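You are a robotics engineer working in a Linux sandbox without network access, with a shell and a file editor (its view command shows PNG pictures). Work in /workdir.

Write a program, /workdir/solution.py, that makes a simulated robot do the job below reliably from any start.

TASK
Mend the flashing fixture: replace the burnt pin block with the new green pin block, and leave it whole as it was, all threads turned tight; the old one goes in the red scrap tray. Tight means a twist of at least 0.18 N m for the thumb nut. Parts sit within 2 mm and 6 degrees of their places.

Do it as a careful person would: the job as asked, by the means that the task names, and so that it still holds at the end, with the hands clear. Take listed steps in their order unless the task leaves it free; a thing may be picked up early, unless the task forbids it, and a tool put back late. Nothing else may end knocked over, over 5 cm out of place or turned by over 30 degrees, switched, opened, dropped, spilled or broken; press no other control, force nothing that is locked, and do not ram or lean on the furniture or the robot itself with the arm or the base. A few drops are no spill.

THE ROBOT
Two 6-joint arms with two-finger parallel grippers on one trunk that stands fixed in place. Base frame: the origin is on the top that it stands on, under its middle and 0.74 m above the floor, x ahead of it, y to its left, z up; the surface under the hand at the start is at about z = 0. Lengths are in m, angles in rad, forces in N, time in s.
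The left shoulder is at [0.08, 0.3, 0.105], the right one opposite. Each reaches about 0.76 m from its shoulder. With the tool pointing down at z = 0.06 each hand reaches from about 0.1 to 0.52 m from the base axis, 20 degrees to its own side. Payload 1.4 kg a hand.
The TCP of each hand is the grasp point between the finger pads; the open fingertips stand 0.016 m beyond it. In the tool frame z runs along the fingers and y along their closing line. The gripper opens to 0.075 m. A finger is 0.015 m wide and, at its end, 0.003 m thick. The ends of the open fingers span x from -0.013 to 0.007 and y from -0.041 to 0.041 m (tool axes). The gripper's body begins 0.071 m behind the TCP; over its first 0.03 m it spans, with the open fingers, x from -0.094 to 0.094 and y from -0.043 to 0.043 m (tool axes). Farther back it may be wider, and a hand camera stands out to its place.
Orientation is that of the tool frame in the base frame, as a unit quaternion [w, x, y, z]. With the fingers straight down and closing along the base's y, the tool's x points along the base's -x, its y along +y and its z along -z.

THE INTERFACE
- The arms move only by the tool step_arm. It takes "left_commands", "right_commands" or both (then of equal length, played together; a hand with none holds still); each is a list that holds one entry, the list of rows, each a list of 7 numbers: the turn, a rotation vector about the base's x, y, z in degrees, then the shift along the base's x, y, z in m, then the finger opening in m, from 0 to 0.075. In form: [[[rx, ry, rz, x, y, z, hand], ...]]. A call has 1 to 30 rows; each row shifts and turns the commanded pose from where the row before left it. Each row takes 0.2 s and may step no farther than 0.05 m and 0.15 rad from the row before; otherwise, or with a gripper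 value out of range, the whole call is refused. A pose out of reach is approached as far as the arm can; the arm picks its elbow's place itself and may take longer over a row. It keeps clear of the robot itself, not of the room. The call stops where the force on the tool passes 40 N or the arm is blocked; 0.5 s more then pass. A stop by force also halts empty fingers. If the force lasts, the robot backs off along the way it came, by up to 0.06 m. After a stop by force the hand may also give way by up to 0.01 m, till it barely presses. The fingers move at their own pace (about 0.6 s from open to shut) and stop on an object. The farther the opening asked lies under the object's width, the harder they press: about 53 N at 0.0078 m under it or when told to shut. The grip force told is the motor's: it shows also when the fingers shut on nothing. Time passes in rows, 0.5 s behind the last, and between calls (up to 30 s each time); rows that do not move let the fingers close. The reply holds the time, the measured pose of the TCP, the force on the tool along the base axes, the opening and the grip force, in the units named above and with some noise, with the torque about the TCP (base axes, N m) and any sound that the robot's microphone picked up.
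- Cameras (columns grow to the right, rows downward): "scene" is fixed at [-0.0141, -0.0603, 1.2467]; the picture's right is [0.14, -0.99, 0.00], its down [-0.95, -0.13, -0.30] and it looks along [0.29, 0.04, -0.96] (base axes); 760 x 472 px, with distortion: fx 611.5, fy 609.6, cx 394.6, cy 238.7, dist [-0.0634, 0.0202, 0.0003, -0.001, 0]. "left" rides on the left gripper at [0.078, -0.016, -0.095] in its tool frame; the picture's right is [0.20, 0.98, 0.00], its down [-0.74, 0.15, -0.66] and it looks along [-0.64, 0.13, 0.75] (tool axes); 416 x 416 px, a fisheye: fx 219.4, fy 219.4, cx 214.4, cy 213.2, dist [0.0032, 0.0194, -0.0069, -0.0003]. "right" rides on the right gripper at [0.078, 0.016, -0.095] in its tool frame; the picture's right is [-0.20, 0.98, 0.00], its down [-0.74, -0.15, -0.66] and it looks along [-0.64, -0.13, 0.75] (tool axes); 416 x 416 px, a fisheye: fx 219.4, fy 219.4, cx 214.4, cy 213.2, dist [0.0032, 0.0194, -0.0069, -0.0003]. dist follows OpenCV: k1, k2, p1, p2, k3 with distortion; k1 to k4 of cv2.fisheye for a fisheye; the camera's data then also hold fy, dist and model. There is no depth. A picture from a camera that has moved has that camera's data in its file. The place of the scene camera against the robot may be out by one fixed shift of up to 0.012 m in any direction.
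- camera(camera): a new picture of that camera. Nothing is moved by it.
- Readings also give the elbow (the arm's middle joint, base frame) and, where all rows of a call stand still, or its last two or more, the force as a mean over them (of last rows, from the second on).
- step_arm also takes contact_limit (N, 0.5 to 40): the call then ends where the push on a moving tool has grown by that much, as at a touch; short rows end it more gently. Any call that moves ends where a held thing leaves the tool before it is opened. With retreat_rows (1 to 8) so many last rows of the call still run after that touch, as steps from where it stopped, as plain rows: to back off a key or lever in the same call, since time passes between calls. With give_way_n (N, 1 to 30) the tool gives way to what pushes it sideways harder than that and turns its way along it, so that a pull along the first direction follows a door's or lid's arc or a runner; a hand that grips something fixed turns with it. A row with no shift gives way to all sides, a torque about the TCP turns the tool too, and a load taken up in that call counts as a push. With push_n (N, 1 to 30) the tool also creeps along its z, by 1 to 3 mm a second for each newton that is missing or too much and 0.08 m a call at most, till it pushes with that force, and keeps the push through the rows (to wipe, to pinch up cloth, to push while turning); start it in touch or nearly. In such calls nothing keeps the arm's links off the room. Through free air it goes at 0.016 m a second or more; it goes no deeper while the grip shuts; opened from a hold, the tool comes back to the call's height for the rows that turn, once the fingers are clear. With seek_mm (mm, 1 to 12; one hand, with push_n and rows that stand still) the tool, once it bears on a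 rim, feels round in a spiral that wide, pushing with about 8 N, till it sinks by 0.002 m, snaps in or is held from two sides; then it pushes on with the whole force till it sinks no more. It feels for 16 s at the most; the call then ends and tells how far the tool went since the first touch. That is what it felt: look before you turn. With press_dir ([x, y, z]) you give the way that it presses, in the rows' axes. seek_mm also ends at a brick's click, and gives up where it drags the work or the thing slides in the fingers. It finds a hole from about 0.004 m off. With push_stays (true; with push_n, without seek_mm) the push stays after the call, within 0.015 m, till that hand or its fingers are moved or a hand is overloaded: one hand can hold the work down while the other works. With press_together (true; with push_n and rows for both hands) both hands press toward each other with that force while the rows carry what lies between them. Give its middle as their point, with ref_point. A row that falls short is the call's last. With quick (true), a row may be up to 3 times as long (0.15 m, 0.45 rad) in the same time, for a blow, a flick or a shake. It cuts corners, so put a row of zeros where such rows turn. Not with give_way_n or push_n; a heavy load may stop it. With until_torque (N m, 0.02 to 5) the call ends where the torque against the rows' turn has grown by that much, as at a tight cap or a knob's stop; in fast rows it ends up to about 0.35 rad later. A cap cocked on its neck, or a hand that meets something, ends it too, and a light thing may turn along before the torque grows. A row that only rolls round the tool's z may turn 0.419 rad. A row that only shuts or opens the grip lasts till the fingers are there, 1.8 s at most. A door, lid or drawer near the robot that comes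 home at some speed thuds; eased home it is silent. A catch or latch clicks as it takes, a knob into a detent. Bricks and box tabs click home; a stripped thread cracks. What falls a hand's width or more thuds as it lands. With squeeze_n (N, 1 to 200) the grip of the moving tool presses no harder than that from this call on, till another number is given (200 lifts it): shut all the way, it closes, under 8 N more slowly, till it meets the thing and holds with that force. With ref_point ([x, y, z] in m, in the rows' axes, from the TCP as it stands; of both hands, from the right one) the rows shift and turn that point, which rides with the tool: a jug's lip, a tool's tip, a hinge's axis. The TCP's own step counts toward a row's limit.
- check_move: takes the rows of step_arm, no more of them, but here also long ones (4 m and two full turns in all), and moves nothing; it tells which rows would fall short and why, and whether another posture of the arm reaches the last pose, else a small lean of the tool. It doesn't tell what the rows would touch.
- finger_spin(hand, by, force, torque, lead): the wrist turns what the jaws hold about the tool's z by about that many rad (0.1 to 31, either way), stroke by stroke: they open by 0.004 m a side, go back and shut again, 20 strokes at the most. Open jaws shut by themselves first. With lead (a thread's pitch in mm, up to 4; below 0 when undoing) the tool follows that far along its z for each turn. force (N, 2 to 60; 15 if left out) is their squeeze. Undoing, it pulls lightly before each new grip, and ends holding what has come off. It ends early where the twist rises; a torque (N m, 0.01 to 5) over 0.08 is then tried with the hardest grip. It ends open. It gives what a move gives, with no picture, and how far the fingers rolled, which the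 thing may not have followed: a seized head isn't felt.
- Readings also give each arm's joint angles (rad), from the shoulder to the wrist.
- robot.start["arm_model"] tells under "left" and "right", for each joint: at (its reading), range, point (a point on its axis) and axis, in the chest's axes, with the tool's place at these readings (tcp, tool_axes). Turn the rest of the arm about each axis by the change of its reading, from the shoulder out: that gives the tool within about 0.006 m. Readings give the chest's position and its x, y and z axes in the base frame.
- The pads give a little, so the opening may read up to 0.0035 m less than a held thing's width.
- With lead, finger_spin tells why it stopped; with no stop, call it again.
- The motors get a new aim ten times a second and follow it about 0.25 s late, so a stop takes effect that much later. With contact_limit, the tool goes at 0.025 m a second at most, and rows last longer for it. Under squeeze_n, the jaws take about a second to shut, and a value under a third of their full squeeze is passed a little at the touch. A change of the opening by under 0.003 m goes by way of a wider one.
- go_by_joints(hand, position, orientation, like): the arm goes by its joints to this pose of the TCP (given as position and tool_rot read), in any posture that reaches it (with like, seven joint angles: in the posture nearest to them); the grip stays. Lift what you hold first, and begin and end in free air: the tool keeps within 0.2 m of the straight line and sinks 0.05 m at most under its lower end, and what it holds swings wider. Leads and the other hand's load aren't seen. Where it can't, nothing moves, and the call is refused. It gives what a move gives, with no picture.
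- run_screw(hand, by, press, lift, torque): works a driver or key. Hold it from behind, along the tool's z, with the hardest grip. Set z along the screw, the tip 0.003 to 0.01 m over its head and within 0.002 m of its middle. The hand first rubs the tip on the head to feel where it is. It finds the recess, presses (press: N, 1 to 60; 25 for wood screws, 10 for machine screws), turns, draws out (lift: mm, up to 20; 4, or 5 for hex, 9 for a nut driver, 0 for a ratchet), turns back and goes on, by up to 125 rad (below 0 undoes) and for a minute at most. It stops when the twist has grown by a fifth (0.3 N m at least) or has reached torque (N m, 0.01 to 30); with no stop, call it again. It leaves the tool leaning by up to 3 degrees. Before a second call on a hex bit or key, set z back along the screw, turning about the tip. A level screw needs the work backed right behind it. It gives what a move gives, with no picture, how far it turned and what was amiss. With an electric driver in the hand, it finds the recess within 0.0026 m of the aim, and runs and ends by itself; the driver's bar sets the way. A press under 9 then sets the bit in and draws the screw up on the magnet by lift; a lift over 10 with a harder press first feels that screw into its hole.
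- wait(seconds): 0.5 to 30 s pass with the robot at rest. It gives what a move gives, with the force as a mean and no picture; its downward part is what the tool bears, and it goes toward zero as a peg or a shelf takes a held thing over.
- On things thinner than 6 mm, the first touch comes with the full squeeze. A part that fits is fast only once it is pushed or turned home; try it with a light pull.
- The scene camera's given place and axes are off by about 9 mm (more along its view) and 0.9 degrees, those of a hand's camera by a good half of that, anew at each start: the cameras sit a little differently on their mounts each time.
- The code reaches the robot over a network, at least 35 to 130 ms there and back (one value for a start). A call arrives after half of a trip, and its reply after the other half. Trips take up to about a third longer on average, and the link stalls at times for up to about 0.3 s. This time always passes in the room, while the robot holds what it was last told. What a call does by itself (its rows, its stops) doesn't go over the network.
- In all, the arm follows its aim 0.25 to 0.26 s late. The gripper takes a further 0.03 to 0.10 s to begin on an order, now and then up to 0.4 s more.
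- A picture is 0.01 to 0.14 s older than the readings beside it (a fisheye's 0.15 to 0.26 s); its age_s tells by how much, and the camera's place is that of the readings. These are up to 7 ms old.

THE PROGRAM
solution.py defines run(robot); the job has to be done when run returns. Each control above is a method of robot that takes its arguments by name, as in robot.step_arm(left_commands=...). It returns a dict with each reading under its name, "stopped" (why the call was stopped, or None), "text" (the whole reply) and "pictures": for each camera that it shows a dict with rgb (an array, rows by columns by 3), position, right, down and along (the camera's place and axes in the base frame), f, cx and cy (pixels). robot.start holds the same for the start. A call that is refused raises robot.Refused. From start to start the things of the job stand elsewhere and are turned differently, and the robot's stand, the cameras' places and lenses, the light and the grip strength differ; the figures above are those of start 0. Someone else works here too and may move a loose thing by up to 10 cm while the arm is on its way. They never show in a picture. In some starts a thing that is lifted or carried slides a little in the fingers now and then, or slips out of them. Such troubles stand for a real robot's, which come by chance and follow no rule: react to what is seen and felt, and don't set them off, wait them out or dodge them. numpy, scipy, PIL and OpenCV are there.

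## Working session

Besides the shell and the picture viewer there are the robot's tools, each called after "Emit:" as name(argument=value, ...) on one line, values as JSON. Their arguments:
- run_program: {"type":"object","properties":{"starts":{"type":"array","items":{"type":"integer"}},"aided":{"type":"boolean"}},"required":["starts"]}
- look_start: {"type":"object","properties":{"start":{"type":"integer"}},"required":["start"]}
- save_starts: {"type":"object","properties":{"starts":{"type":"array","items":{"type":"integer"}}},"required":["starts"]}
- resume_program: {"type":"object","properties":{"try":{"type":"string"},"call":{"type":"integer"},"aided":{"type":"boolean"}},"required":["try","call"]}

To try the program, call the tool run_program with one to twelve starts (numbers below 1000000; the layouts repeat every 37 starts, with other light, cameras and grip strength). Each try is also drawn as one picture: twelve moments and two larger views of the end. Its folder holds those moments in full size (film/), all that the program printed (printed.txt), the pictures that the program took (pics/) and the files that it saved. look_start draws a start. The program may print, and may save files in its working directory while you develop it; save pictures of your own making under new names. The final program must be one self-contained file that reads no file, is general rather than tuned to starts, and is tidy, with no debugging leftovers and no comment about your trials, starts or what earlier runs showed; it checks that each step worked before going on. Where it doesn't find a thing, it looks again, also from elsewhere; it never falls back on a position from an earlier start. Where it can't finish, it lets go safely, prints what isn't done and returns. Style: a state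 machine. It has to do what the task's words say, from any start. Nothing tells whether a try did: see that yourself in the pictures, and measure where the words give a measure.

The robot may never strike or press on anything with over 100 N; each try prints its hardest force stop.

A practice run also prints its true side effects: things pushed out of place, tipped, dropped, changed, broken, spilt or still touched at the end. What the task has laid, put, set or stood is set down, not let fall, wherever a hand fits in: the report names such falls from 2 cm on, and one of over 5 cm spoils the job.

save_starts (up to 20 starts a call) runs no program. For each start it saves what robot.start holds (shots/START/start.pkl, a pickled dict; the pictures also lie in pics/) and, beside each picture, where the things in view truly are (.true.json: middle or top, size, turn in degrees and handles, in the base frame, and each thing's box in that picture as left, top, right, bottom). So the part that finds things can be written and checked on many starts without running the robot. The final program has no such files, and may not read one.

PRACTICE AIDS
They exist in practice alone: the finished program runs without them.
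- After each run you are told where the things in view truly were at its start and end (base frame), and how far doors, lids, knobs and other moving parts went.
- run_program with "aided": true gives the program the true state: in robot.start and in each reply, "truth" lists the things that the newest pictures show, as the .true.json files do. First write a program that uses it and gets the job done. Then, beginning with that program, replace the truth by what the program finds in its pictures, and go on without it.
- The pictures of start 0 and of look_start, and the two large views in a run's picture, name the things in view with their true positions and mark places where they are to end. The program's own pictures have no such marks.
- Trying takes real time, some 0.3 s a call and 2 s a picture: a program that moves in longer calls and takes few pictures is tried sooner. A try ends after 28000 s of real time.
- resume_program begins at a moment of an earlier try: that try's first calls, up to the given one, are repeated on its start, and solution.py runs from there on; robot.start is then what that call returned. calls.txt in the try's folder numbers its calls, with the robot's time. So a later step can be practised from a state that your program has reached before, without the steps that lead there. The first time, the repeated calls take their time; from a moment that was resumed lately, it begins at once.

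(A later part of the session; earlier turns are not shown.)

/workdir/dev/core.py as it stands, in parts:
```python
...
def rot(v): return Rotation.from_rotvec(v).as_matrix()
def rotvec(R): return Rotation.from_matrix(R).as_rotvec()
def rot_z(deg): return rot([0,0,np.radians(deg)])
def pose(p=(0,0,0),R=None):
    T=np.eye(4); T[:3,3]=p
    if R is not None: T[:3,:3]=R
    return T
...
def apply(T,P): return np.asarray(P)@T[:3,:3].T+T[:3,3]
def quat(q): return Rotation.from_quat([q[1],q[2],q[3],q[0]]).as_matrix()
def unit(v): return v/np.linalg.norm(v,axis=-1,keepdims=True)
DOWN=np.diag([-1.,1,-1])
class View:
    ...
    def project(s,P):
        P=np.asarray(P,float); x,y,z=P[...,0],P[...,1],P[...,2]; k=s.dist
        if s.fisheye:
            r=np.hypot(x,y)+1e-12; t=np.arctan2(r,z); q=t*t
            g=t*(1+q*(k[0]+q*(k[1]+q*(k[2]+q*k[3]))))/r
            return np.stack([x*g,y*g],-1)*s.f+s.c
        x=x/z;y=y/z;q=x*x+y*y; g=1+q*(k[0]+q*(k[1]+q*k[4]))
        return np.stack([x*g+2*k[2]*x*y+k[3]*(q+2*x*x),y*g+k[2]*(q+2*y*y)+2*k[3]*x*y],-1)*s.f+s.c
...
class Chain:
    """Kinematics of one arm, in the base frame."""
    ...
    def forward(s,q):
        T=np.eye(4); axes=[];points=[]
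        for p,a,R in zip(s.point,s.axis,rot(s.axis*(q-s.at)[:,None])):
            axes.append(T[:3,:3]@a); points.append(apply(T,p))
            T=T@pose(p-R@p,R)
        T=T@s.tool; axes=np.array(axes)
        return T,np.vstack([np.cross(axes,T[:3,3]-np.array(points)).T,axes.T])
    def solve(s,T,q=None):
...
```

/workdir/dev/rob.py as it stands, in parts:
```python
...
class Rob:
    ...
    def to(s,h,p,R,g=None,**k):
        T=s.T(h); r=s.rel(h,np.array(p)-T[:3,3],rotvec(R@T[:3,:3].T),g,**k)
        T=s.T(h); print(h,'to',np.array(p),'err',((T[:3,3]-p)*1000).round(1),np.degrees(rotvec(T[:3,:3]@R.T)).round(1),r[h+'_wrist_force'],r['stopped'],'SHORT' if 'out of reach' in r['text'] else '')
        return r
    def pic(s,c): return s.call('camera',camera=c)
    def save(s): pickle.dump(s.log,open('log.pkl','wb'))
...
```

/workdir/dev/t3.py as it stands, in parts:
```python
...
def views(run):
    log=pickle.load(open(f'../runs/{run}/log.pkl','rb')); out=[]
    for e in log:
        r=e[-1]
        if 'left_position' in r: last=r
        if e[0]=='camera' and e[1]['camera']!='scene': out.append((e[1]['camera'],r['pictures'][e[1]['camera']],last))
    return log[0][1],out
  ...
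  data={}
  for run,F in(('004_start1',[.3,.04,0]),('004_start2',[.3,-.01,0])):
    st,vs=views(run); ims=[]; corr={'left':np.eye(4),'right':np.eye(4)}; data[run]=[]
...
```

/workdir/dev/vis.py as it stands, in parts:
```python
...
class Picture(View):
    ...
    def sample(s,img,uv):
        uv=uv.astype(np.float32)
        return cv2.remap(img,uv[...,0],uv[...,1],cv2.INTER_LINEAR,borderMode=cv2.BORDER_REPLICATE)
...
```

View /workdir/v/a.png

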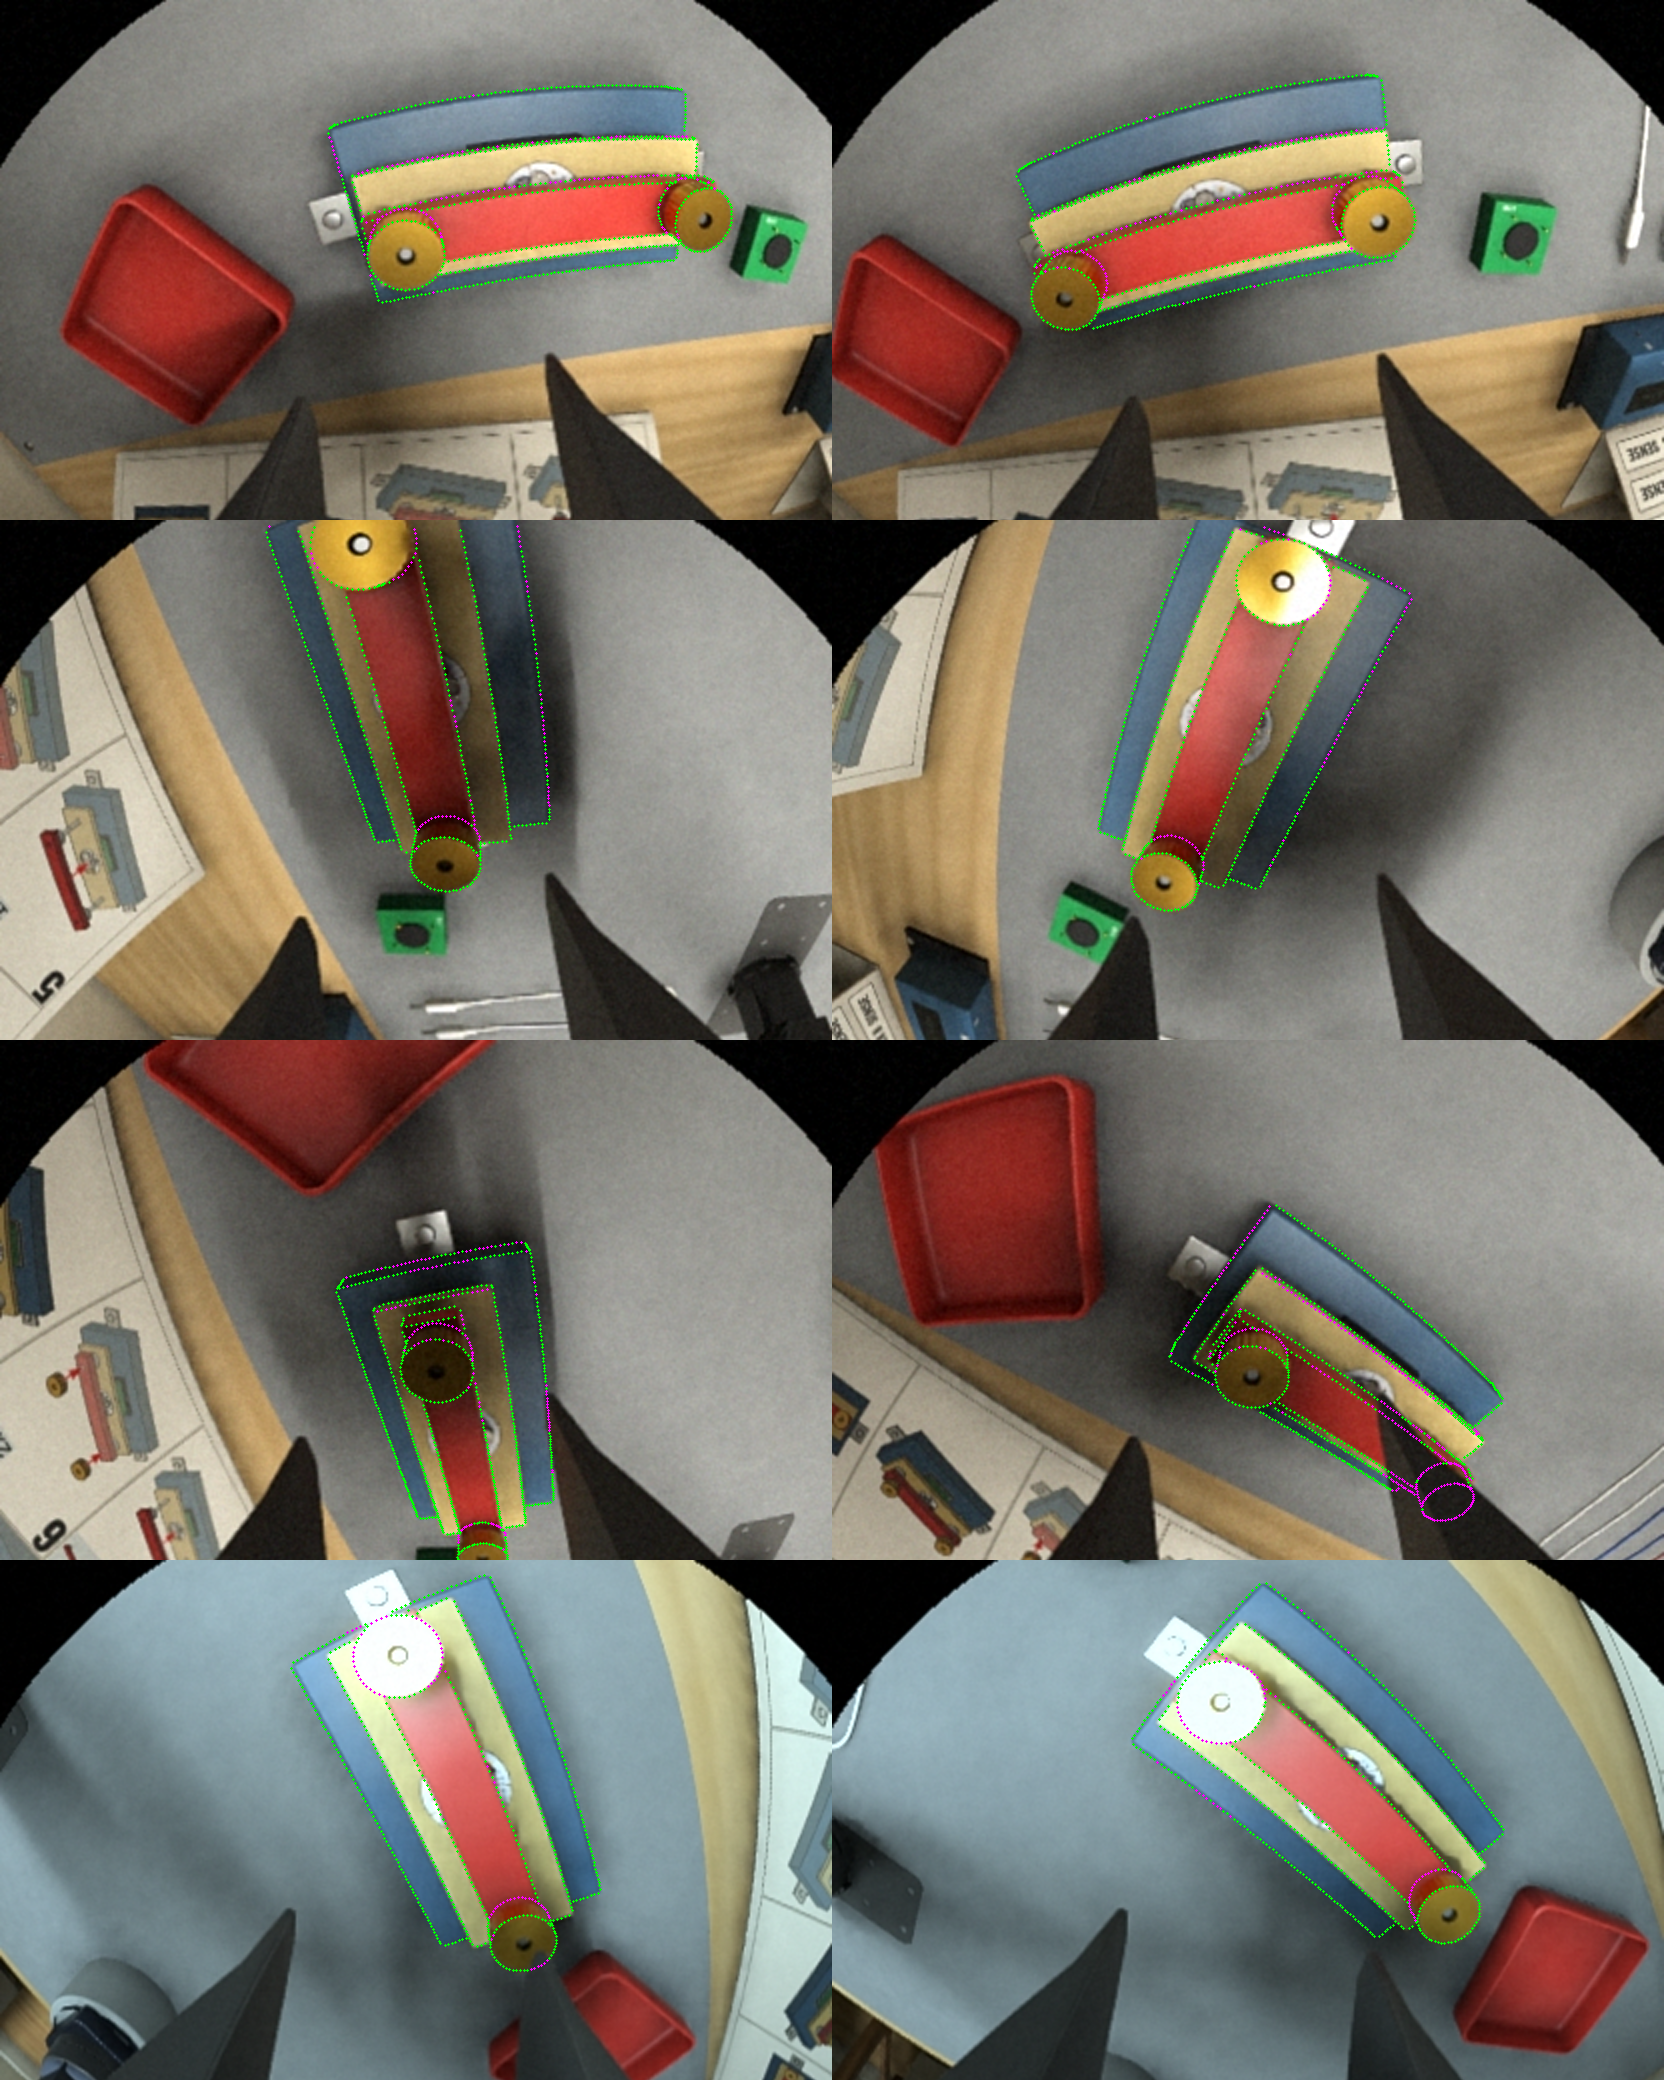

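```bash
cd /workdir; cat > solution.py <<'E'
import sys; sys.path.insert(0,'/workdir/dev')
from rob import *
def run(robot):
    b=Rob(robot)
    try: go(b)
    finally: b.save()
def go(b):
    b.to('right',[.25,-.12,.13],rot_z(60)@DOWN)
    b.to('right',[.22,-.05,.15],rot_z(75)@rot([0,np.radians(-50),0])@DOWN)
    b.to('left',[.24,.16,.13],rot_z(-15)@DOWN)
    b.to('left',[.235,.0,.095],rot_z(-105)@rot([0,np.radians(-30),0])@DOWN,.075) if 0 else None
    for yaw,g in((-15,.075),(-15,0),(-60,0.03),(-105,0.03),(-105,0)):
        b.to('left',[.235,.07,.10],rot_z(yaw)@DOWN,g,hold=4); b.pic('right')
    b.pic('scene'); b.pic('left')
E
```

```text
(no output)
```

Emit:
run_program(starts=[18], aided=true)

```text
start 18: the program ran to its end; ended at 16 s after 15 calls; force stops 0; side effects: none; picture: runs/005_start18/film.png
truly, at the start (base frame, m): green pin block middle [0.372, 0.149, 0.009], turned 109.0 degrees; nest plate middle [0.35, -0.01, 0.037], turned -90.0 degrees; reference board middle [0.35, -0.01, 0.041], turned -90.0 degrees; red bridge middle [0.35, -0.01, 0.05], turned -90.0 degrees; thumb nut middle [0.35, 0.046, 0.066], turned -90.0 degrees; thumb nut middle [0.35, -0.066, 0.066], turned -90.0 degrees; red scrap tray top [0.41, -0.192, 0.004], turned -74.0 degrees; white plug middle [0.401, 0.291, 0.005], turned -90.0 degrees; blue plug middle [0.398, 0.345, 0.005], turned -90.0 degrees; white plug middle [0.401, 0.245, 0.005], turned -90.0 degrees; blue plug middle [0.397, 0.391, 0.005], turned -90.0 degrees; red scrap tray middle [0.41, -0.192, 0.014], turned -74.0 degrees; white lead middle [0.279, 0.268, 0.002]; blue lead middle [0.279, 0.368, 0.002]; red plug middle [0.398, 0.445, 0.005], turned -90.0 degrees; red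 plug middle [0.397, 0.491, 0.005], turned -90.0 degrees
truly, at the end (base frame, m): green pin block middle [0.372, 0.149, 0.009], turned 109.0 degrees; nest plate middle [0.35, -0.01, 0.037], turned -90.0 degrees; reference board middle [0.35, -0.01, 0.041], turned -90.0 degrees; red bridge middle [0.35, -0.01, 0.05], turned -90.0 degrees; thumb nut middle [0.35, 0.046, 0.066], turned -90.0 degrees; thumb nut middle [0.35, -0.066, 0.066], turned -90.0 degrees; burnt pin block middle [0.35, -0.01, 0.027], turned -90.0 degrees; red scrap tray top [0.41, -0.192, 0.004], turned -74.0 degrees; white lead middle [0.279, 0.268, 0.002]; white plug middle [0.401, 0.245, 0.005], turned -90.0 degrees; red scrap tray middle [0.41, -0.192, 0.014], turned -74.0 degrees; white plug middle [0.401, 0.291, 0.005], turned -90.0 degrees; blue lead middle [0.279, 0.368, 0.002]; blue plug middle [0.398, 0.345, 0.005], turned -90.0 degrees; blue plug middle [0.397, 0.391, 0.005], turned -90.0 degrees; fixture leaflet middle [0.635, -0.022, 0.133], turned -91.0 degrees
right to [ 0.25 -0.12  0.13] err [-1.  -1.4 -0.6] [ 0.3  0.7 -0.7] [0.9, 0.1, 0.2] None 
right to [ 0.22 -0.05  0.15] err [ 1.4 -1.6 -0.2] [-0.5 -0.1 -0.7] [0.6, 1.6, 1.4] None 
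left to [0.24 0.16 0.13] err [-2.7  1.2 -0.2] [-0.1  0.7 -0.4] [2.1, -1.2, 0.6] None 
left to [0.235 0.07  0.1  ] err [0.9 0.9 1.9] [-0.1 -0.1  0.1] [-1.8, 0.9, 0.2] None 
left to [0.235 0.07  0.1  ] err [ 1.1 -1.7  0.4] [ 0.1 -0.4  0.1] [0.7, 0.0, 1.2] None 
left to [0.235 0.07  0.1  ] err [-0.3  0.  -1.4] [-0.  -0.3  8.3] [0.3, -1.0, 1.1] None SHORT
left to [0.235 0.07  0.1  ] err [-0.3  0.2 -1.5] [-0.  -0.2 53. ] [0.3, -1.0, 0.4] None SHORT
left to [0.235 0.07  0.1  ] err [-0.6 -0.2 -1.6] [ 0.1 -0.3 52.9] [-1.2, 0.6, -0.7] None SHORT
```

```bash
cd /workdir; python3 - <<'E'
import glob,numpy as np
from PIL import Image
fs=sorted(glob.glob('runs/005_start18/pics/*right.png'))[1:]
ims=[np.array(Image.open(f).rotate(180).crop((110,110,310,310)).resize((600,600),Image.LANCZOS)) for f in fs]
fs=sorted(glob.glob('runs/004_start1/pics/*left.png'))[-4:]
ims+=[np.array(Image.open(f).crop((50,150,380,400)).resize((600,455),Image.LANCZOS).crop((0,0,600,600))) for f in fs]
ims=[(255*(i/255.)**.6).astype(np.uint8) for i in ims]
Image.fromarray(np.vstack([np.hstack(ims[k:k+3]) for k in(0,3,6)])).save('v/a.png')
E
```

```text
(no output)
```

View /workdir/v/a.png

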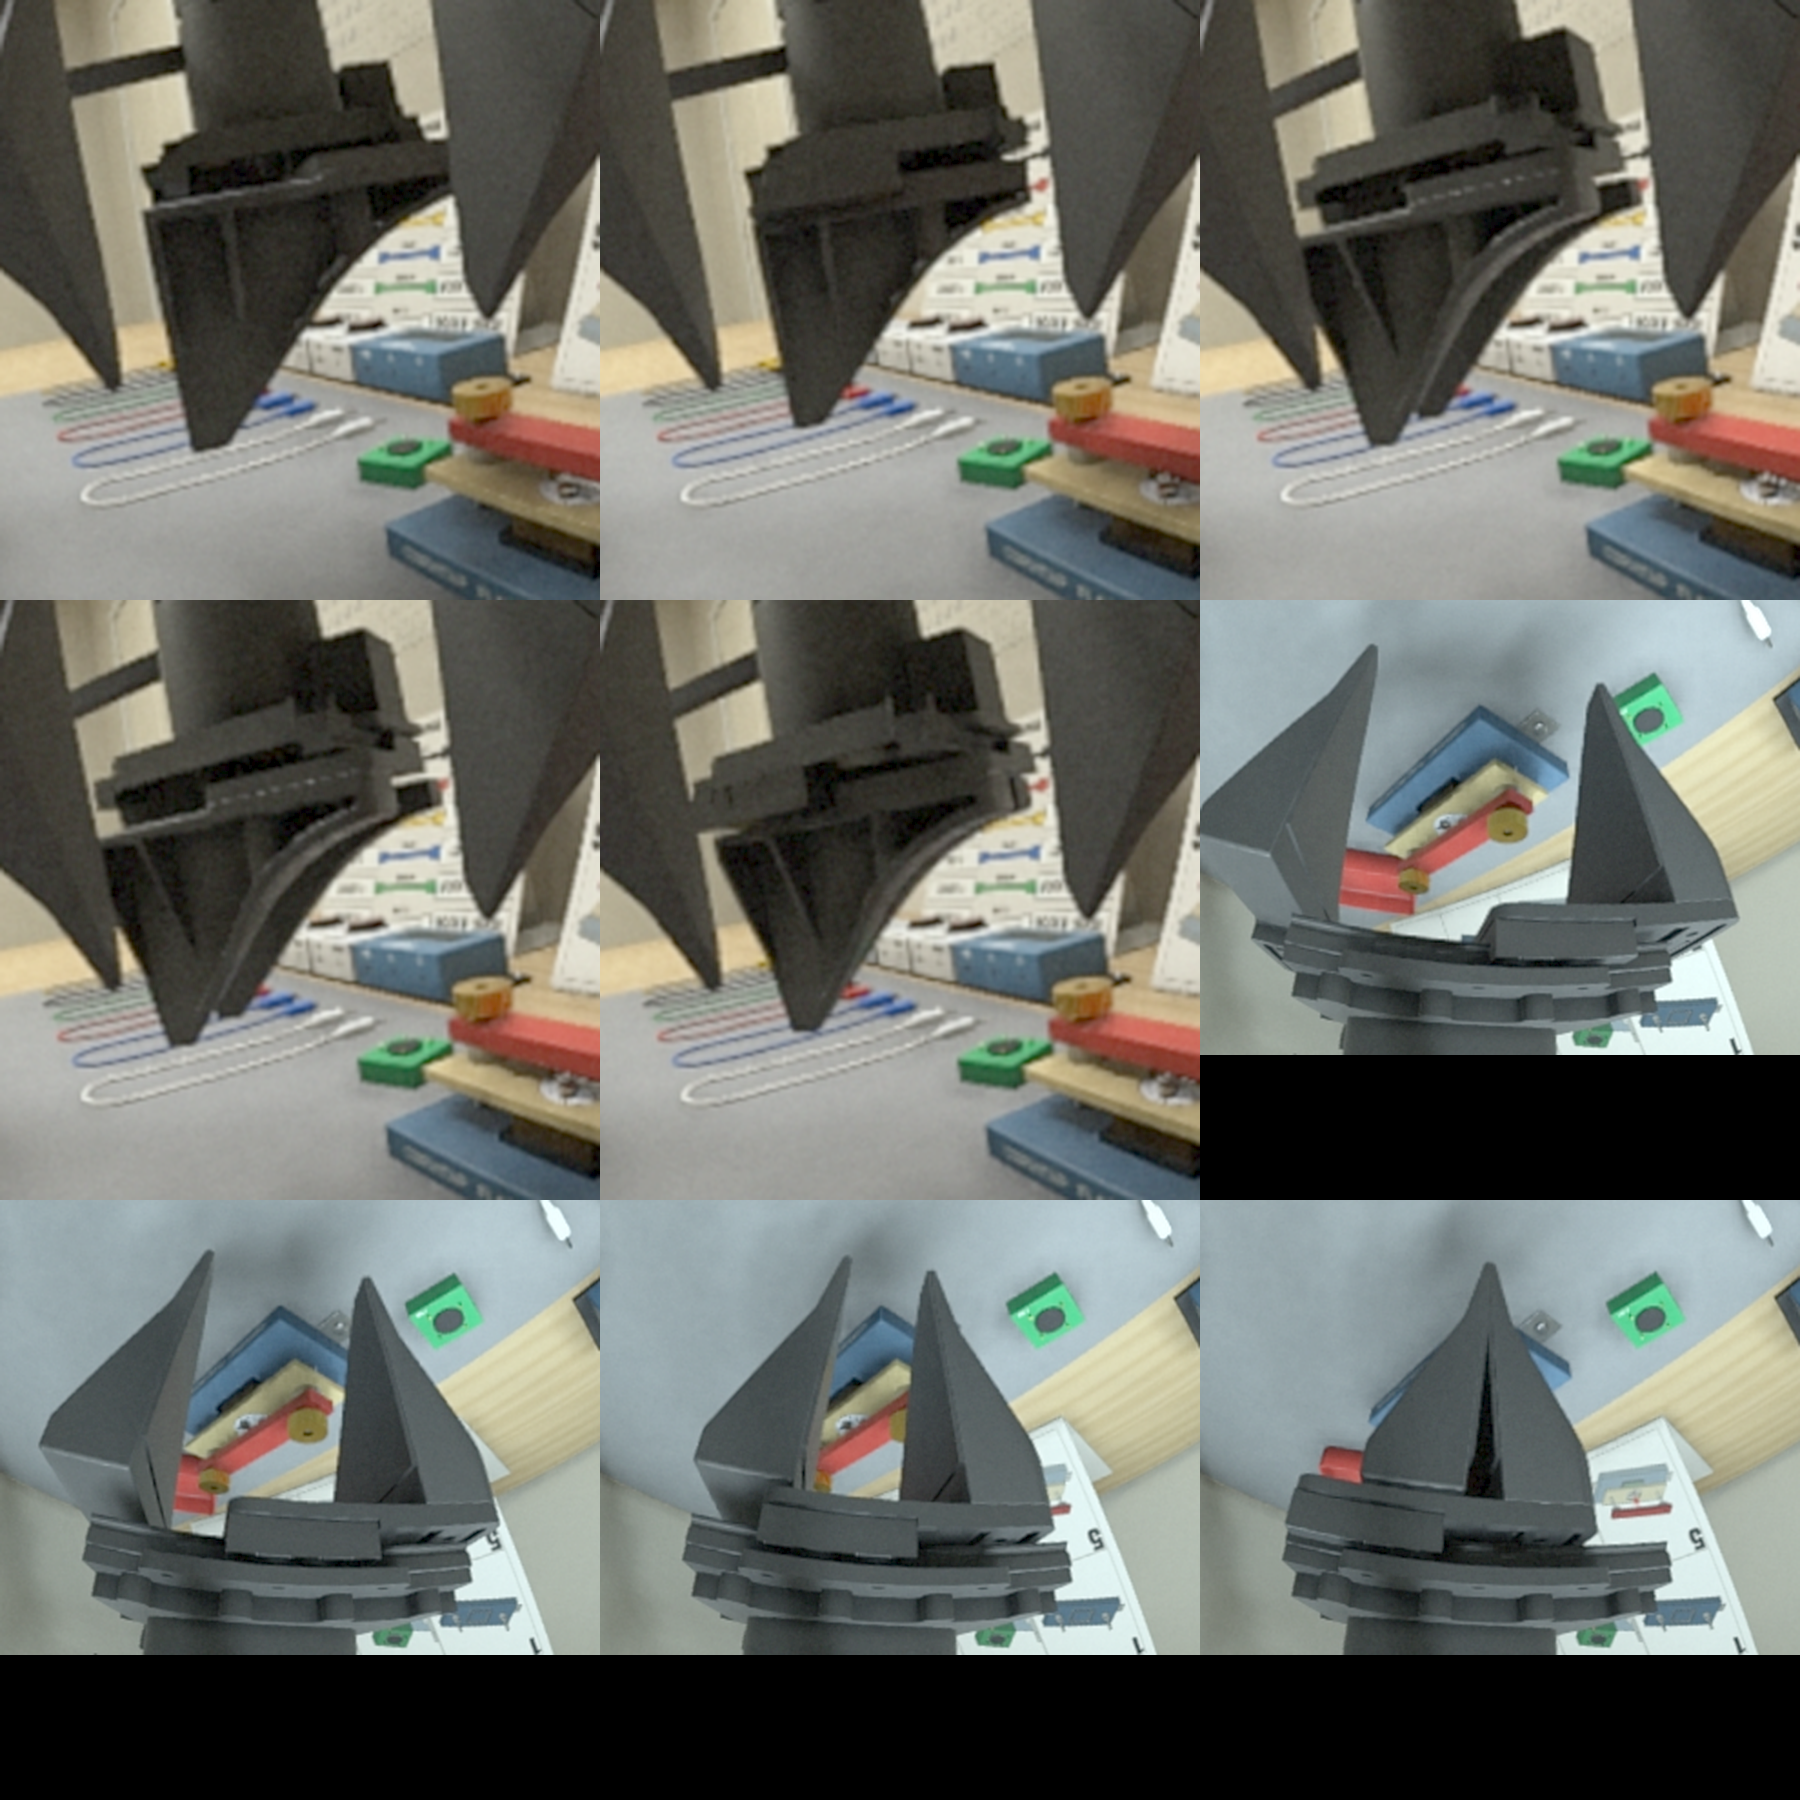

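```bash
cd /workdir/dev; cat > t4.py <<'E'
from t3 import *
def crossings(pic,M,phi):
    # M: camera->tool ; plane at angle phi about tool y
    t=np.arange(-1.0,1.0,.001); d=np.column_stack([0*t-np.sin(phi),t,0*t+np.cos(phi)])
    uv=pic.project(d@M[:3,:3]); c=pic.sample(pic.rgb.astype(np.float32).max(2),uv[None])[0]
    return t,c
if __name__=='__main__':
  import matplotlib; matplotlib.use('Agg'); import matplotlib.pyplot as plt
E
python3 -c "import matplotlib" ; cat > t4.py <<'E'
from t3 import *
st,vs=views('004_start1')
ims=[]
for h in('left','right'):
    for k,(hh,p,r) in enumerate([v for v in vs if v[0]==h][-4:]):
        pic=Picture(p); M=inv(pose(r[h+'_position'],quat(r[h+'_tool_rot'])))@pic.told
        if k==0: print(h,M.round(4).tolist())
        t,phi=np.meshgrid(np.arange(-.9,.9,.002),np.radians(np.arange(28,72,.1)))
        d=np.stack([-np.sin(phi),t,np.cos(phi)],-1)
        ims.append(pic.sample(pic.rgb,pic.project(d@M[:3,:3]))); print(r[h+'_opening'])
ims=[(255*(i/255.)**.6).astype(np.uint8) for i in ims]
Image.fromarray(np.hstack([np.vstack([ims[i] for i in k]) for k in((0,2,3),(4,6,7))])).save('../v/a.png')
E
python3 t4.py
```

```text
left [[0.2045, -0.739, -0.642, 0.0779], [0.9789, 0.154, 0.1346, -0.0155], [-0.0006, -0.6559, 0.7548, -0.0959], [0.0, 0.0, 0.0, 1.0]]
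0.0751
0.05
0.025
0.0
right [[-0.2007, -0.7385, -0.6437, 0.0786], [0.9797, -0.1514, -0.1317, 0.0162], [-0.0001, -0.6571, 0.7538, -0.0944], [0.0, 0.0, 0.0, 1.0]]
0.0751
0.05
0.025
0.0Traceback (most recent call last):
  File "<string>", line 1, in <module>
    import matplotlib
ModuleNotFoundError: No module named 'matplotlib'
```

View /workdir/v/a.png

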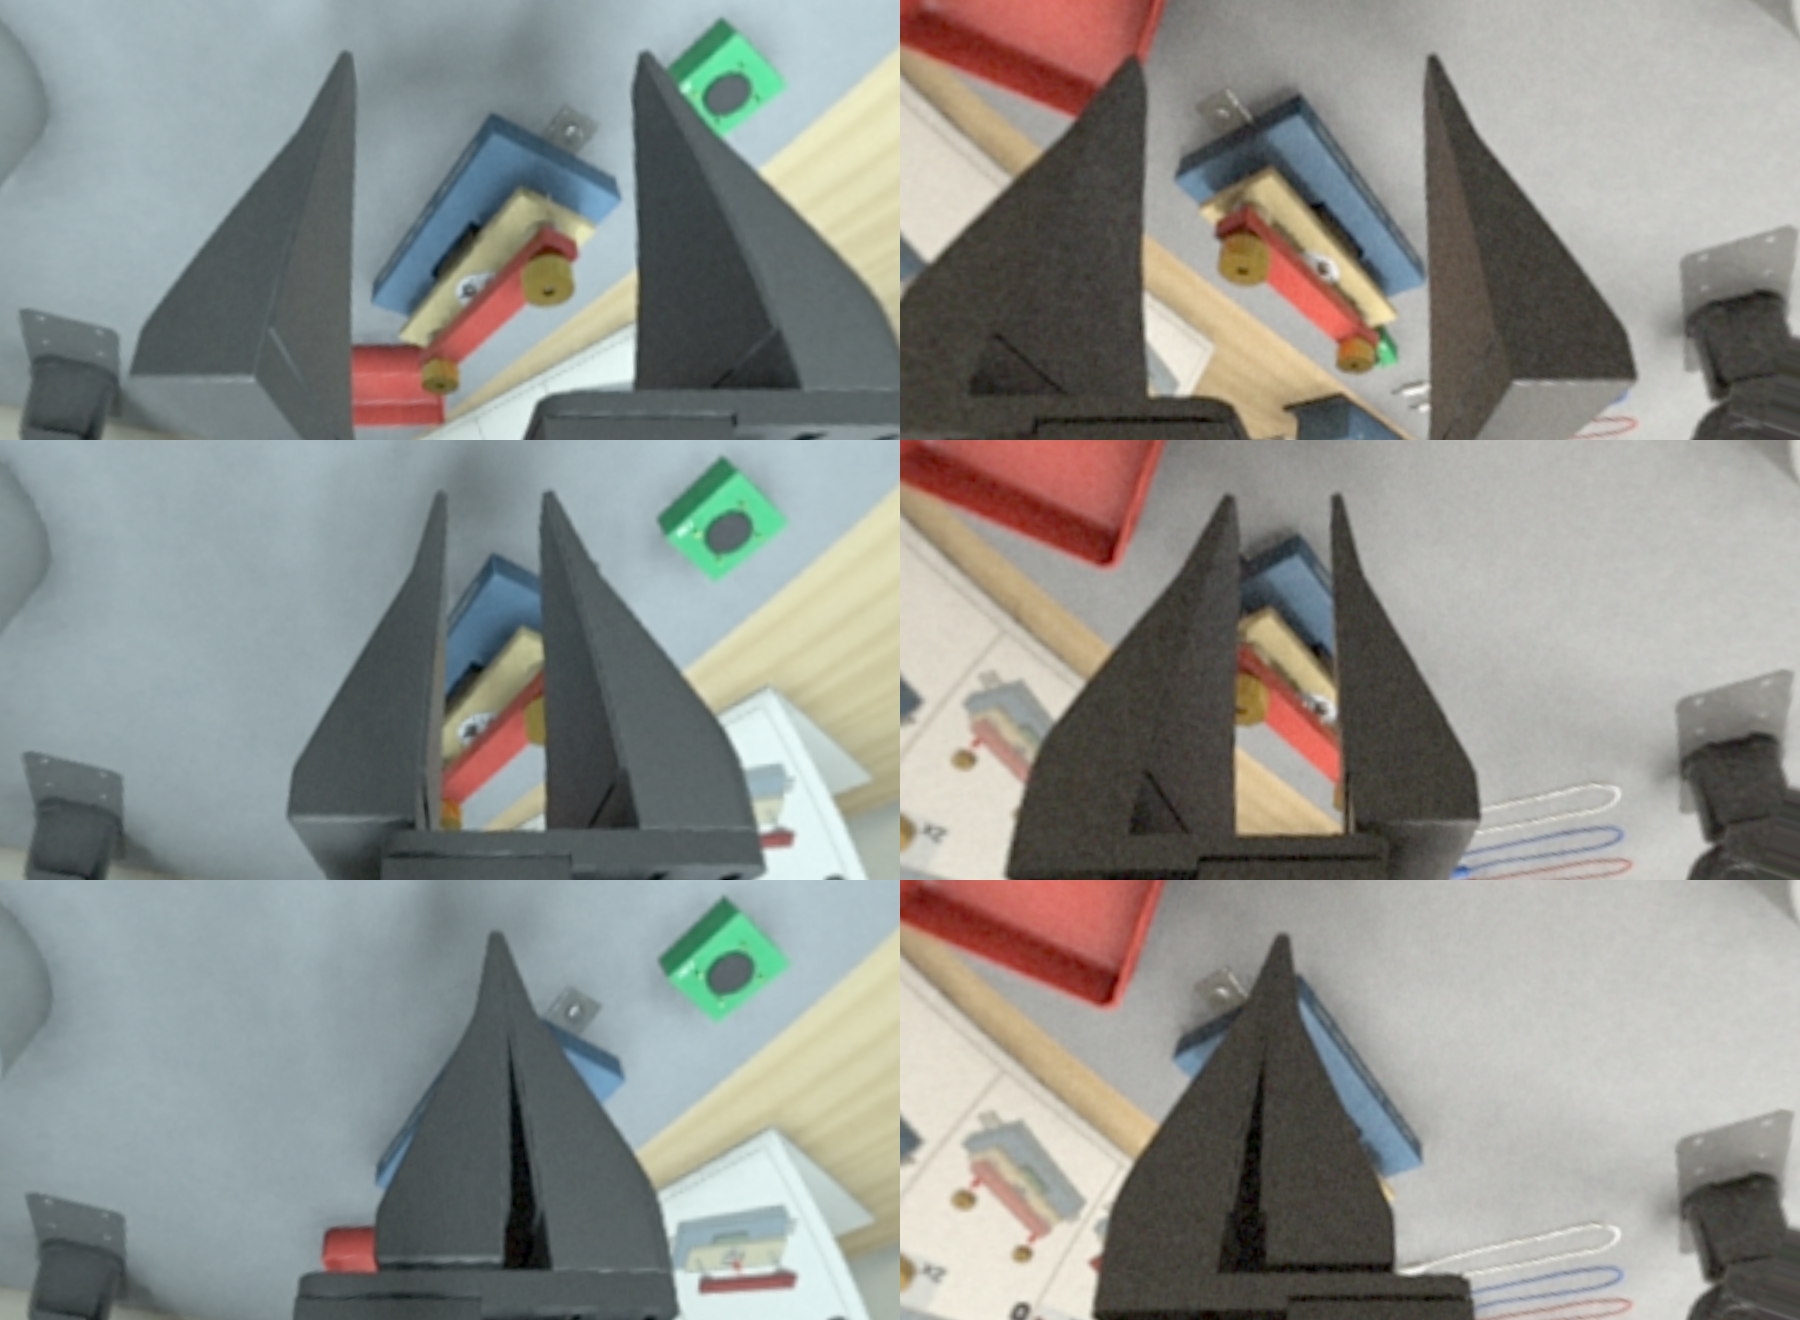

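```bash
cd /workdir/dev; cat > t5.py <<'E'
from t3 import *
from scipy.optimize import least_squares
from scipy.sparse import lil_matrix
items=[];Ms={'left':[],'right':[]}
for i in range(27):
    st=pickle.load(open(f'../shots/{i}/start.pkl','rb'))
    for h in Ms:
        pic=Picture(st['pictures'][h]); Ms[h].append(inv(pose(st[h+'_position'],quat(st[h+'_tool_rot'])))@pic.told); items.append((h,(i,h),pic,st[h+'_opening']))
for h in Ms:
    Ms[h]=np.mean(Ms[h],0); u,_,vt=np.linalg.svd(Ms[h][:3,:3]); Ms[h][:3,:3]=u@vt; print(h,Ms[h].round(4).tolist())
for i,run in((1,'004_start1'),(2,'004_start2')):
    st,vs=views(run)
    for h in Ms:
        for hh,p,r in [v for v in vs if v[0]==h][-7:]+[v for v in vs if v[0]==h][:8]: items.append((h,(i,h),Picture(p),r[h+'_opening']))
keys=sorted({k for _,k,_,_ in items})
Z=np.array([.016,.012,.006,0,-.006,-.012,-.025,-.04,-.05])
outer=np.column_stack([.005+(.016-Z)*.14,np.interp(-Z,[-.016,.003,.05],[.0025,.007,.03])]); far=np.column_stack([-.003-(.016-Z)*.55,0*Z])
off={k:np.zeros(6) for k in keys}
def pts(outer,far,g):
    P=[];N=[];D=[]
    for sg in(-1,1):
        for E,out in((outer,1),(far,-1)):
            z=np.arange(.015,-.046 if out>0 else -.035,-.002); f=lambda z:np.column_stack([np.interp(-z,-Z,E[:,0]),sg*(g/2+np.interp(-z,-Z,E[:,1])),z])
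            P.append(f(z)); D.append(unit(f(z+.0005)-f(z-.0005))); N.append(np.tile([0,sg*out,0],(len(z),1)))
        P.append(np.tile([outer[0,0],sg*(g/2+.0012),.016],(3,1))); D.append(np.tile([0,1.,0],(3,1))); N.append(np.tile([0,0,1.],(3,1)))
    return np.vstack(P),np.vstack(D),np.vstack(N)
def T(h,x): return inv(Ms[h])@pose(x[:3],rot(x[3:]))
def obs(h,k,pic,g,reach):
    P,D,N=pts(outer,far,g); A=T(h,off[k]); uv=pic.project(apply(A,P)); t=pic.project(apply(A,P+D*1e-4))-uv
    n=unit(np.column_stack([-t[:,1],t[:,0]])); n*=np.sign((n*(pic.project(apply(A,P+N*1e-4))-uv)).sum(1))[:,None]
    o=np.arange(-reach-3,reach+3.01,.5); c=pic.sample(pic.rgb.astype(np.float32).mean(2),uv[:,None]+o[:,None]*n[:,None])
    gr=gaussian_filter1d(c,1.2,axis=1,order=1)*2; G=gr[:,6:-6]
    sc=G*(G>=gr[:,5:-7])*(G>gr[:,7:-5])*np.clip((100-c[:,1:-11])/30,0,1)*np.exp(-.5*(o[6:-6]/reach)**2)
    j=sc.argmax(1); i=np.arange(len(j)); a,b,c=gr[i,j+5],gr[i,j+6],gr[i,j+7]; w=np.clip(sc[i,j]/12,0,1)
    w=w*(w>.3)*~((np.sign(N[:,1]*P[:,1])<0)&((P[:,1]-Ms[h][1,3])*np.sign(P[:,1])<.006))*~((np.sign(N[:,1]*P[:,1])<0)&(g<.01))*~((np.abs(N[:,2])>0)&(g<.01))
    return n,(uv*n).sum(1)+o[j+6]+.25*(a-c)/np.minimum(a-2*b+c,-1e-9)*(w>0),w
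for it,reach in enumerate((22,14,8,5,4,3,2,2)):
    O=[obs(*x,reach) for x in items]
    for k in keys:
        def f(x): return np.concatenate([((pic.project(apply(T(h,x),pts(outer,far,g)[0]))*n).sum(1)-d)*w for (h,kk,pic,g),(n,d,w) in zip(items,O) if kk==k]+[x/([.02]*3+[.004]*3)])
        if it<3 or 1: off[k]=least_squares(f,off[k],loss='cauchy',f_scale=reach/4,x_scale=.01,max_nfev=8).x
    if it>=2:
        n9=len(Z)*2
        def f(x):
            o,fa=x[:n9].reshape(-1,2),x[n9:2*n9].reshape(-1,2); of={k:x[2*n9+6*i:2*n9+6*i+6] for i,k in enumerate(keys)}; cache={}
            def PP(g):
                if g not in cache: cache[g]=pts(o,fa,g)[0]
                return cache[g]
            return np.concatenate([((pic.project(apply(T(h,of[k]),PP(g)))*n).sum(1)-d)*w for (h,k,pic,g),(n,d,w) in zip(items,O)]+[of[k]/([.02]*3+[.01]*3) for k in keys]+[np.diff(np.diff(E,axis=0)/np.diff(Z)[:,None],axis=0).ravel()*3 for E in(o,fa)])
        x=np.concatenate([outer.ravel(),far.ravel()]+[off[k] for k in keys]); r=f(x); m=len(pts(outer,far,.05)[0]); J=np.zeros((len(r),len(x)))
        for j in range(2*n9): d=np.zeros(len(x)); d[j]=1e-6; J[:,j]=(f(x+d)-r)/1e-6
        for j in range(6):
            d=np.zeros(len(x)); d[2*n9+j::6]=1e-6; e=(f(x+d)-r)/1e-6
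            for i,(h,k,_,_) in enumerate(items): J[i*m:(i+1)*m,2*n9+6*keys.index(k)+j]=e[i*m:(i+1)*m]
            for i in range(len(keys)): J[len(items)*m+6*i+j,2*n9+6*i+j]=e[len(items)*m+6*i+j]
        for _ in range(3):
            w=1/(1+(r/(reach/4))**2); w[len(items)*m:]=1; x=x-np.linalg.solve(J.T@(J*w[:,None]),J.T@(w*r)); r=f(x)
        outer,far=x[:n9].reshape(-1,2),x[n9:2*n9].reshape(-1,2); off={k:x[2*n9+6*i:2*n9+6*i+6] for i,k in enumerate(keys)}
        print(reach,np.median(np.abs(r[r!=0])))
print(np.column_stack([Z,outer,far])*1000)
for h in Ms:
    A=np.array([off[k] for k in keys if k[1]==h])*([1e3]*3+[57.3]*3); print(h,np.median(A,0),A.std(0))
print({k:off[k]*([1e3]*3+[57.3]*3) for k in keys[:6]})
pickle.dump((Ms,off),open('fing.pkl','wb'))
E
python3 t5.py
```

```text
left [[0.2034, -0.7382, -0.6432, 0.0778], [0.9791, 0.1535, 0.1334, -0.0162], [0.0003, -0.6569, 0.754, -0.0956], [0.0, 0.0, 0.0, 1.0]]
right [[-0.2032, -0.7385, -0.643, 0.0779], [0.9791, -0.1536, -0.133, 0.0163], [-0.0005, -0.6566, 0.7543, -0.0944], [0.0, 0.0, 0.0, 1.0]]
8 0.13225342986893907
5 0.11009413399384016
4 0.10141540755661538
3 0.09807904329322525
2 0.09456180334887311
2 0.09335733010291847
[[ 16.     5.65   2.59  -5.65   0.06]
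 [ 12.     5.75   3.32  -9.46   0.12]
 [  6.     5.66   4.44 -14.96   0.09]
 [  0.     5.66   5.54 -20.21   0.22]
 [ -6.     5.55   6.63 -25.77   0.66]
 [-12.     5.87   7.69 -31.19   1.03]
 [-25.     5.82  13.19 -42.91   1.83]
 [-40.     5.81  19.47 -56.46   2.73]
 [-50.     5.77  23.66 -65.49   3.33]]
left [ 0.48 -0.26 -2.06  0.11 -0.08 -0.09] [3.99 2.97 4.08 0.23 0.23 0.23]
right [ 0.42  0.3   0.48 -0.04  0.11  0.1 ] [5.04 3.5  5.34 0.34 0.31 0.2 ]
{(0, 'left'): array([ 1.7 ,  0.18, -6.27,  0.15,  0.1 , -0.06]), (0, 'right'): array([-0.77, -1.78, -1.36, -0.04, -0.16,  0.1 ]), (1, 'left'): array([ 0.77, -4.5 , -2.31,  0.04,  0.27, -0.03]), (1, 'right'): array([ 0.42, -1.27, -1.55,  0.55,  0.38,  0.49]), (2, 'left'): array([-3.8 ,  3.77, -3.4 ,  0.19, -0.33,  0.01]), (2, 'right'): array([ 2.33, -5.38,  0.42,  0.83, -0.62, -0.01])}
```

```bash
cd /workdir/dev; cat > t6.py <<'E'
from t3 import *
from scipy.optimize import least_squares
Ms,off=pickle.load(open('fing.pkl','rb')); data=pickle.load(open('kin.pkl','rb'))
for i,run in((1,'004_start1'),(2,'004_start2')):
    st,F,D=data[run]
    for h in Ms:
        ch=Chain(st,h); x=off[(i,h)]; M=inv(pose(x[:3],rot(x[3:])))@Ms[h]
        d=[e for e in D if e[0]==h][:14]; d=[e for e in d if e[4]>.65]
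        tr=[e[1]@inv(M) for e in d]; rd=[pose(e[3][h+'_position'],quat(e[3][h+'_tool_rot'])) for e in d]; qs=[ch.solve(T) for T in rd]
        def f(x):
            o=[]
            for T,q in zip(tr,qs):
                A=ch.forward(q+x[:6])[0]; o.append(np.r_[(T[:3,3]-A[:3,3]-x[6:9])*1000,np.degrees(rotvec(T[:3,:3]@A[:3,:3].T))*3])
            return np.r_[np.concatenate(o),x[:6]/.05,x[6:]/.003]
        r=least_squares(f,np.zeros(9)); R=r.fun[:-9].reshape(-1,6)/[1,1,1,3,3,3]
        raw=np.array([(T[:3,3]-A[:3,3])*1000 for T,A in zip(tr,rd)])
        print(run,h,'dq',np.degrees(r.x[:6]),r.x[6:]*1000,'rms',R.std(0),'raw',raw.mean(0),raw.std(0))
        if i==1: print(np.hstack([R,raw]).round(1))
E
python3 t6.py
```

```text
004_start1 left dq [ 0.06 -0.46  0.78  0.77  0.64 -0.99] [ 4.4  -2.06  0.09] rms [0.68 0.66 1.02 0.18 0.22 0.27] raw [ 1.24  3.78 -0.01] [1.64 0.74 0.96]
[[-0.4 -0.6  1.3 -0.  -0.1 -0.2 -0.7  2.8  1.2]
 [-0.2 -0.9  0.1 -0.1 -0.4 -0.2  0.3  2.9  0.2]
 [-0.1  1.   0.7 -0.  -0.   0.3  1.1  4.8  1.1]
 [-0.1  0.  -1.1  0.2  0.   0.3  2.1  3.9 -0.5]
 [ 1.4 -0.1 -1.5 -0.2 -0.1  0.3  4.2  3.6 -0.6]
 [ 0.4  1.1 -2.   0.2  0.3  0.1  3.5  4.9 -1.6]
 [ 0.7  0.9 -1.   0.3  0.2  0.3  3.6  4.7 -1.4]
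 [-1.4 -0.  -0.4  0.3  0.2 -0.4  0.8  4.2 -1.3]
 [ 0.3 -0.5 -0.1 -0.2 -0.1  0.1  2.   3.3  0.1]
 [-0.2 -0.2  1.2 -0.  -0.5 -0.2  0.7  3.7  1.5]
 [-0.5 -0.8  0.7  0.3  0.  -0.2 -0.7  3.   0.4]
 [-0.5 -0.8  0.9 -0.3  0.1 -0.5 -1.5  2.7 -0.3]
 [ 1.   0.3  0.9  0.1 -0.2  0.3  0.9  4.   0.5]
 [ 0.2  0.5  0.4 -0.1 -0.3 -0.   0.8  4.3  0.5]]
004_start1 right dq [ 0.77 -0.13 -0.24  0.02  2.59  1.33] [-2.69  2.52 -1.5 ] rms [1.05 0.76 1.21 0.2  0.27 0.27] raw [-1.11  2.3   0.27] [1.17 0.66 1.03]
[[-0.2  1.   1.3  0.1 -0.1  0.1 -1.   3.1  0.3]
 [-0.2  0.4  0.5  0.1 -0.1  0.  -1.4  3.  -0.4]
 [ 0.  -0.7  0.3 -0.1 -0.1 -0.3 -1.5  2.   0.3]
 [-0.4 -0.7 -0.2 -0.3 -0.3 -0.1 -2.4  2.1  0.5]
 [ 0.5 -0.5 -1.7  0.1 -0.1 -0.2 -1.6  1.9 -0.2]
 [ 1.1  1.1 -3.2 -0.1  0.1 -0.3 -0.3  3.4 -0.9]
 [ 1.3 -1.3 -0.  -0.3  0.7 -0.2  0.8  0.8  2.5]
 [-2.   0.1 -1.1 -0.2 -0.1  0.5 -3.6  2.3  0.6]
 [ 0.7 -0.1  0.1  0.4 -0.3 -0.1 -0.3  2.   1.6]
 [-1.3  0.5  1.6  0.1 -0.6  0.4 -2.3  2.7  1.8]
 [-0.8  0.9  0.3 -0.3  0.   0.2 -1.3  2.9 -0.8]
 [-1.5  0.8  0.7  0.3 -0.1  0.4 -1.4  2.4 -0.8]
 [ 1.2 -0.3  1.1 -0.1 -0.2 -0.4  0.7  1.8  0. ]
 [ 1.3 -1.   0.1  0.  -0.2 -0.2  0.1  1.7 -0.8]]
004_start2 left dq [-0.21 -0.21  0.31  0.5   0.26 -2.04] [ 0.58 -3.17 -1.19] rms [0.82 0.7  1.46 0.24 0.19 0.29] raw [ 0.72  1.38 -0.93] [1.73 0.81 1.4 ]
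004_start2 right dq [ 1.14 -0.77  0.79 -3.67  0.83  3.51] [-12.07   0.66   0.24] rms [0.87 0.98 1.52 0.59 0.43 0.48] raw [-9.56 13.31  0.89] [3.09 0.96 1.69]
```

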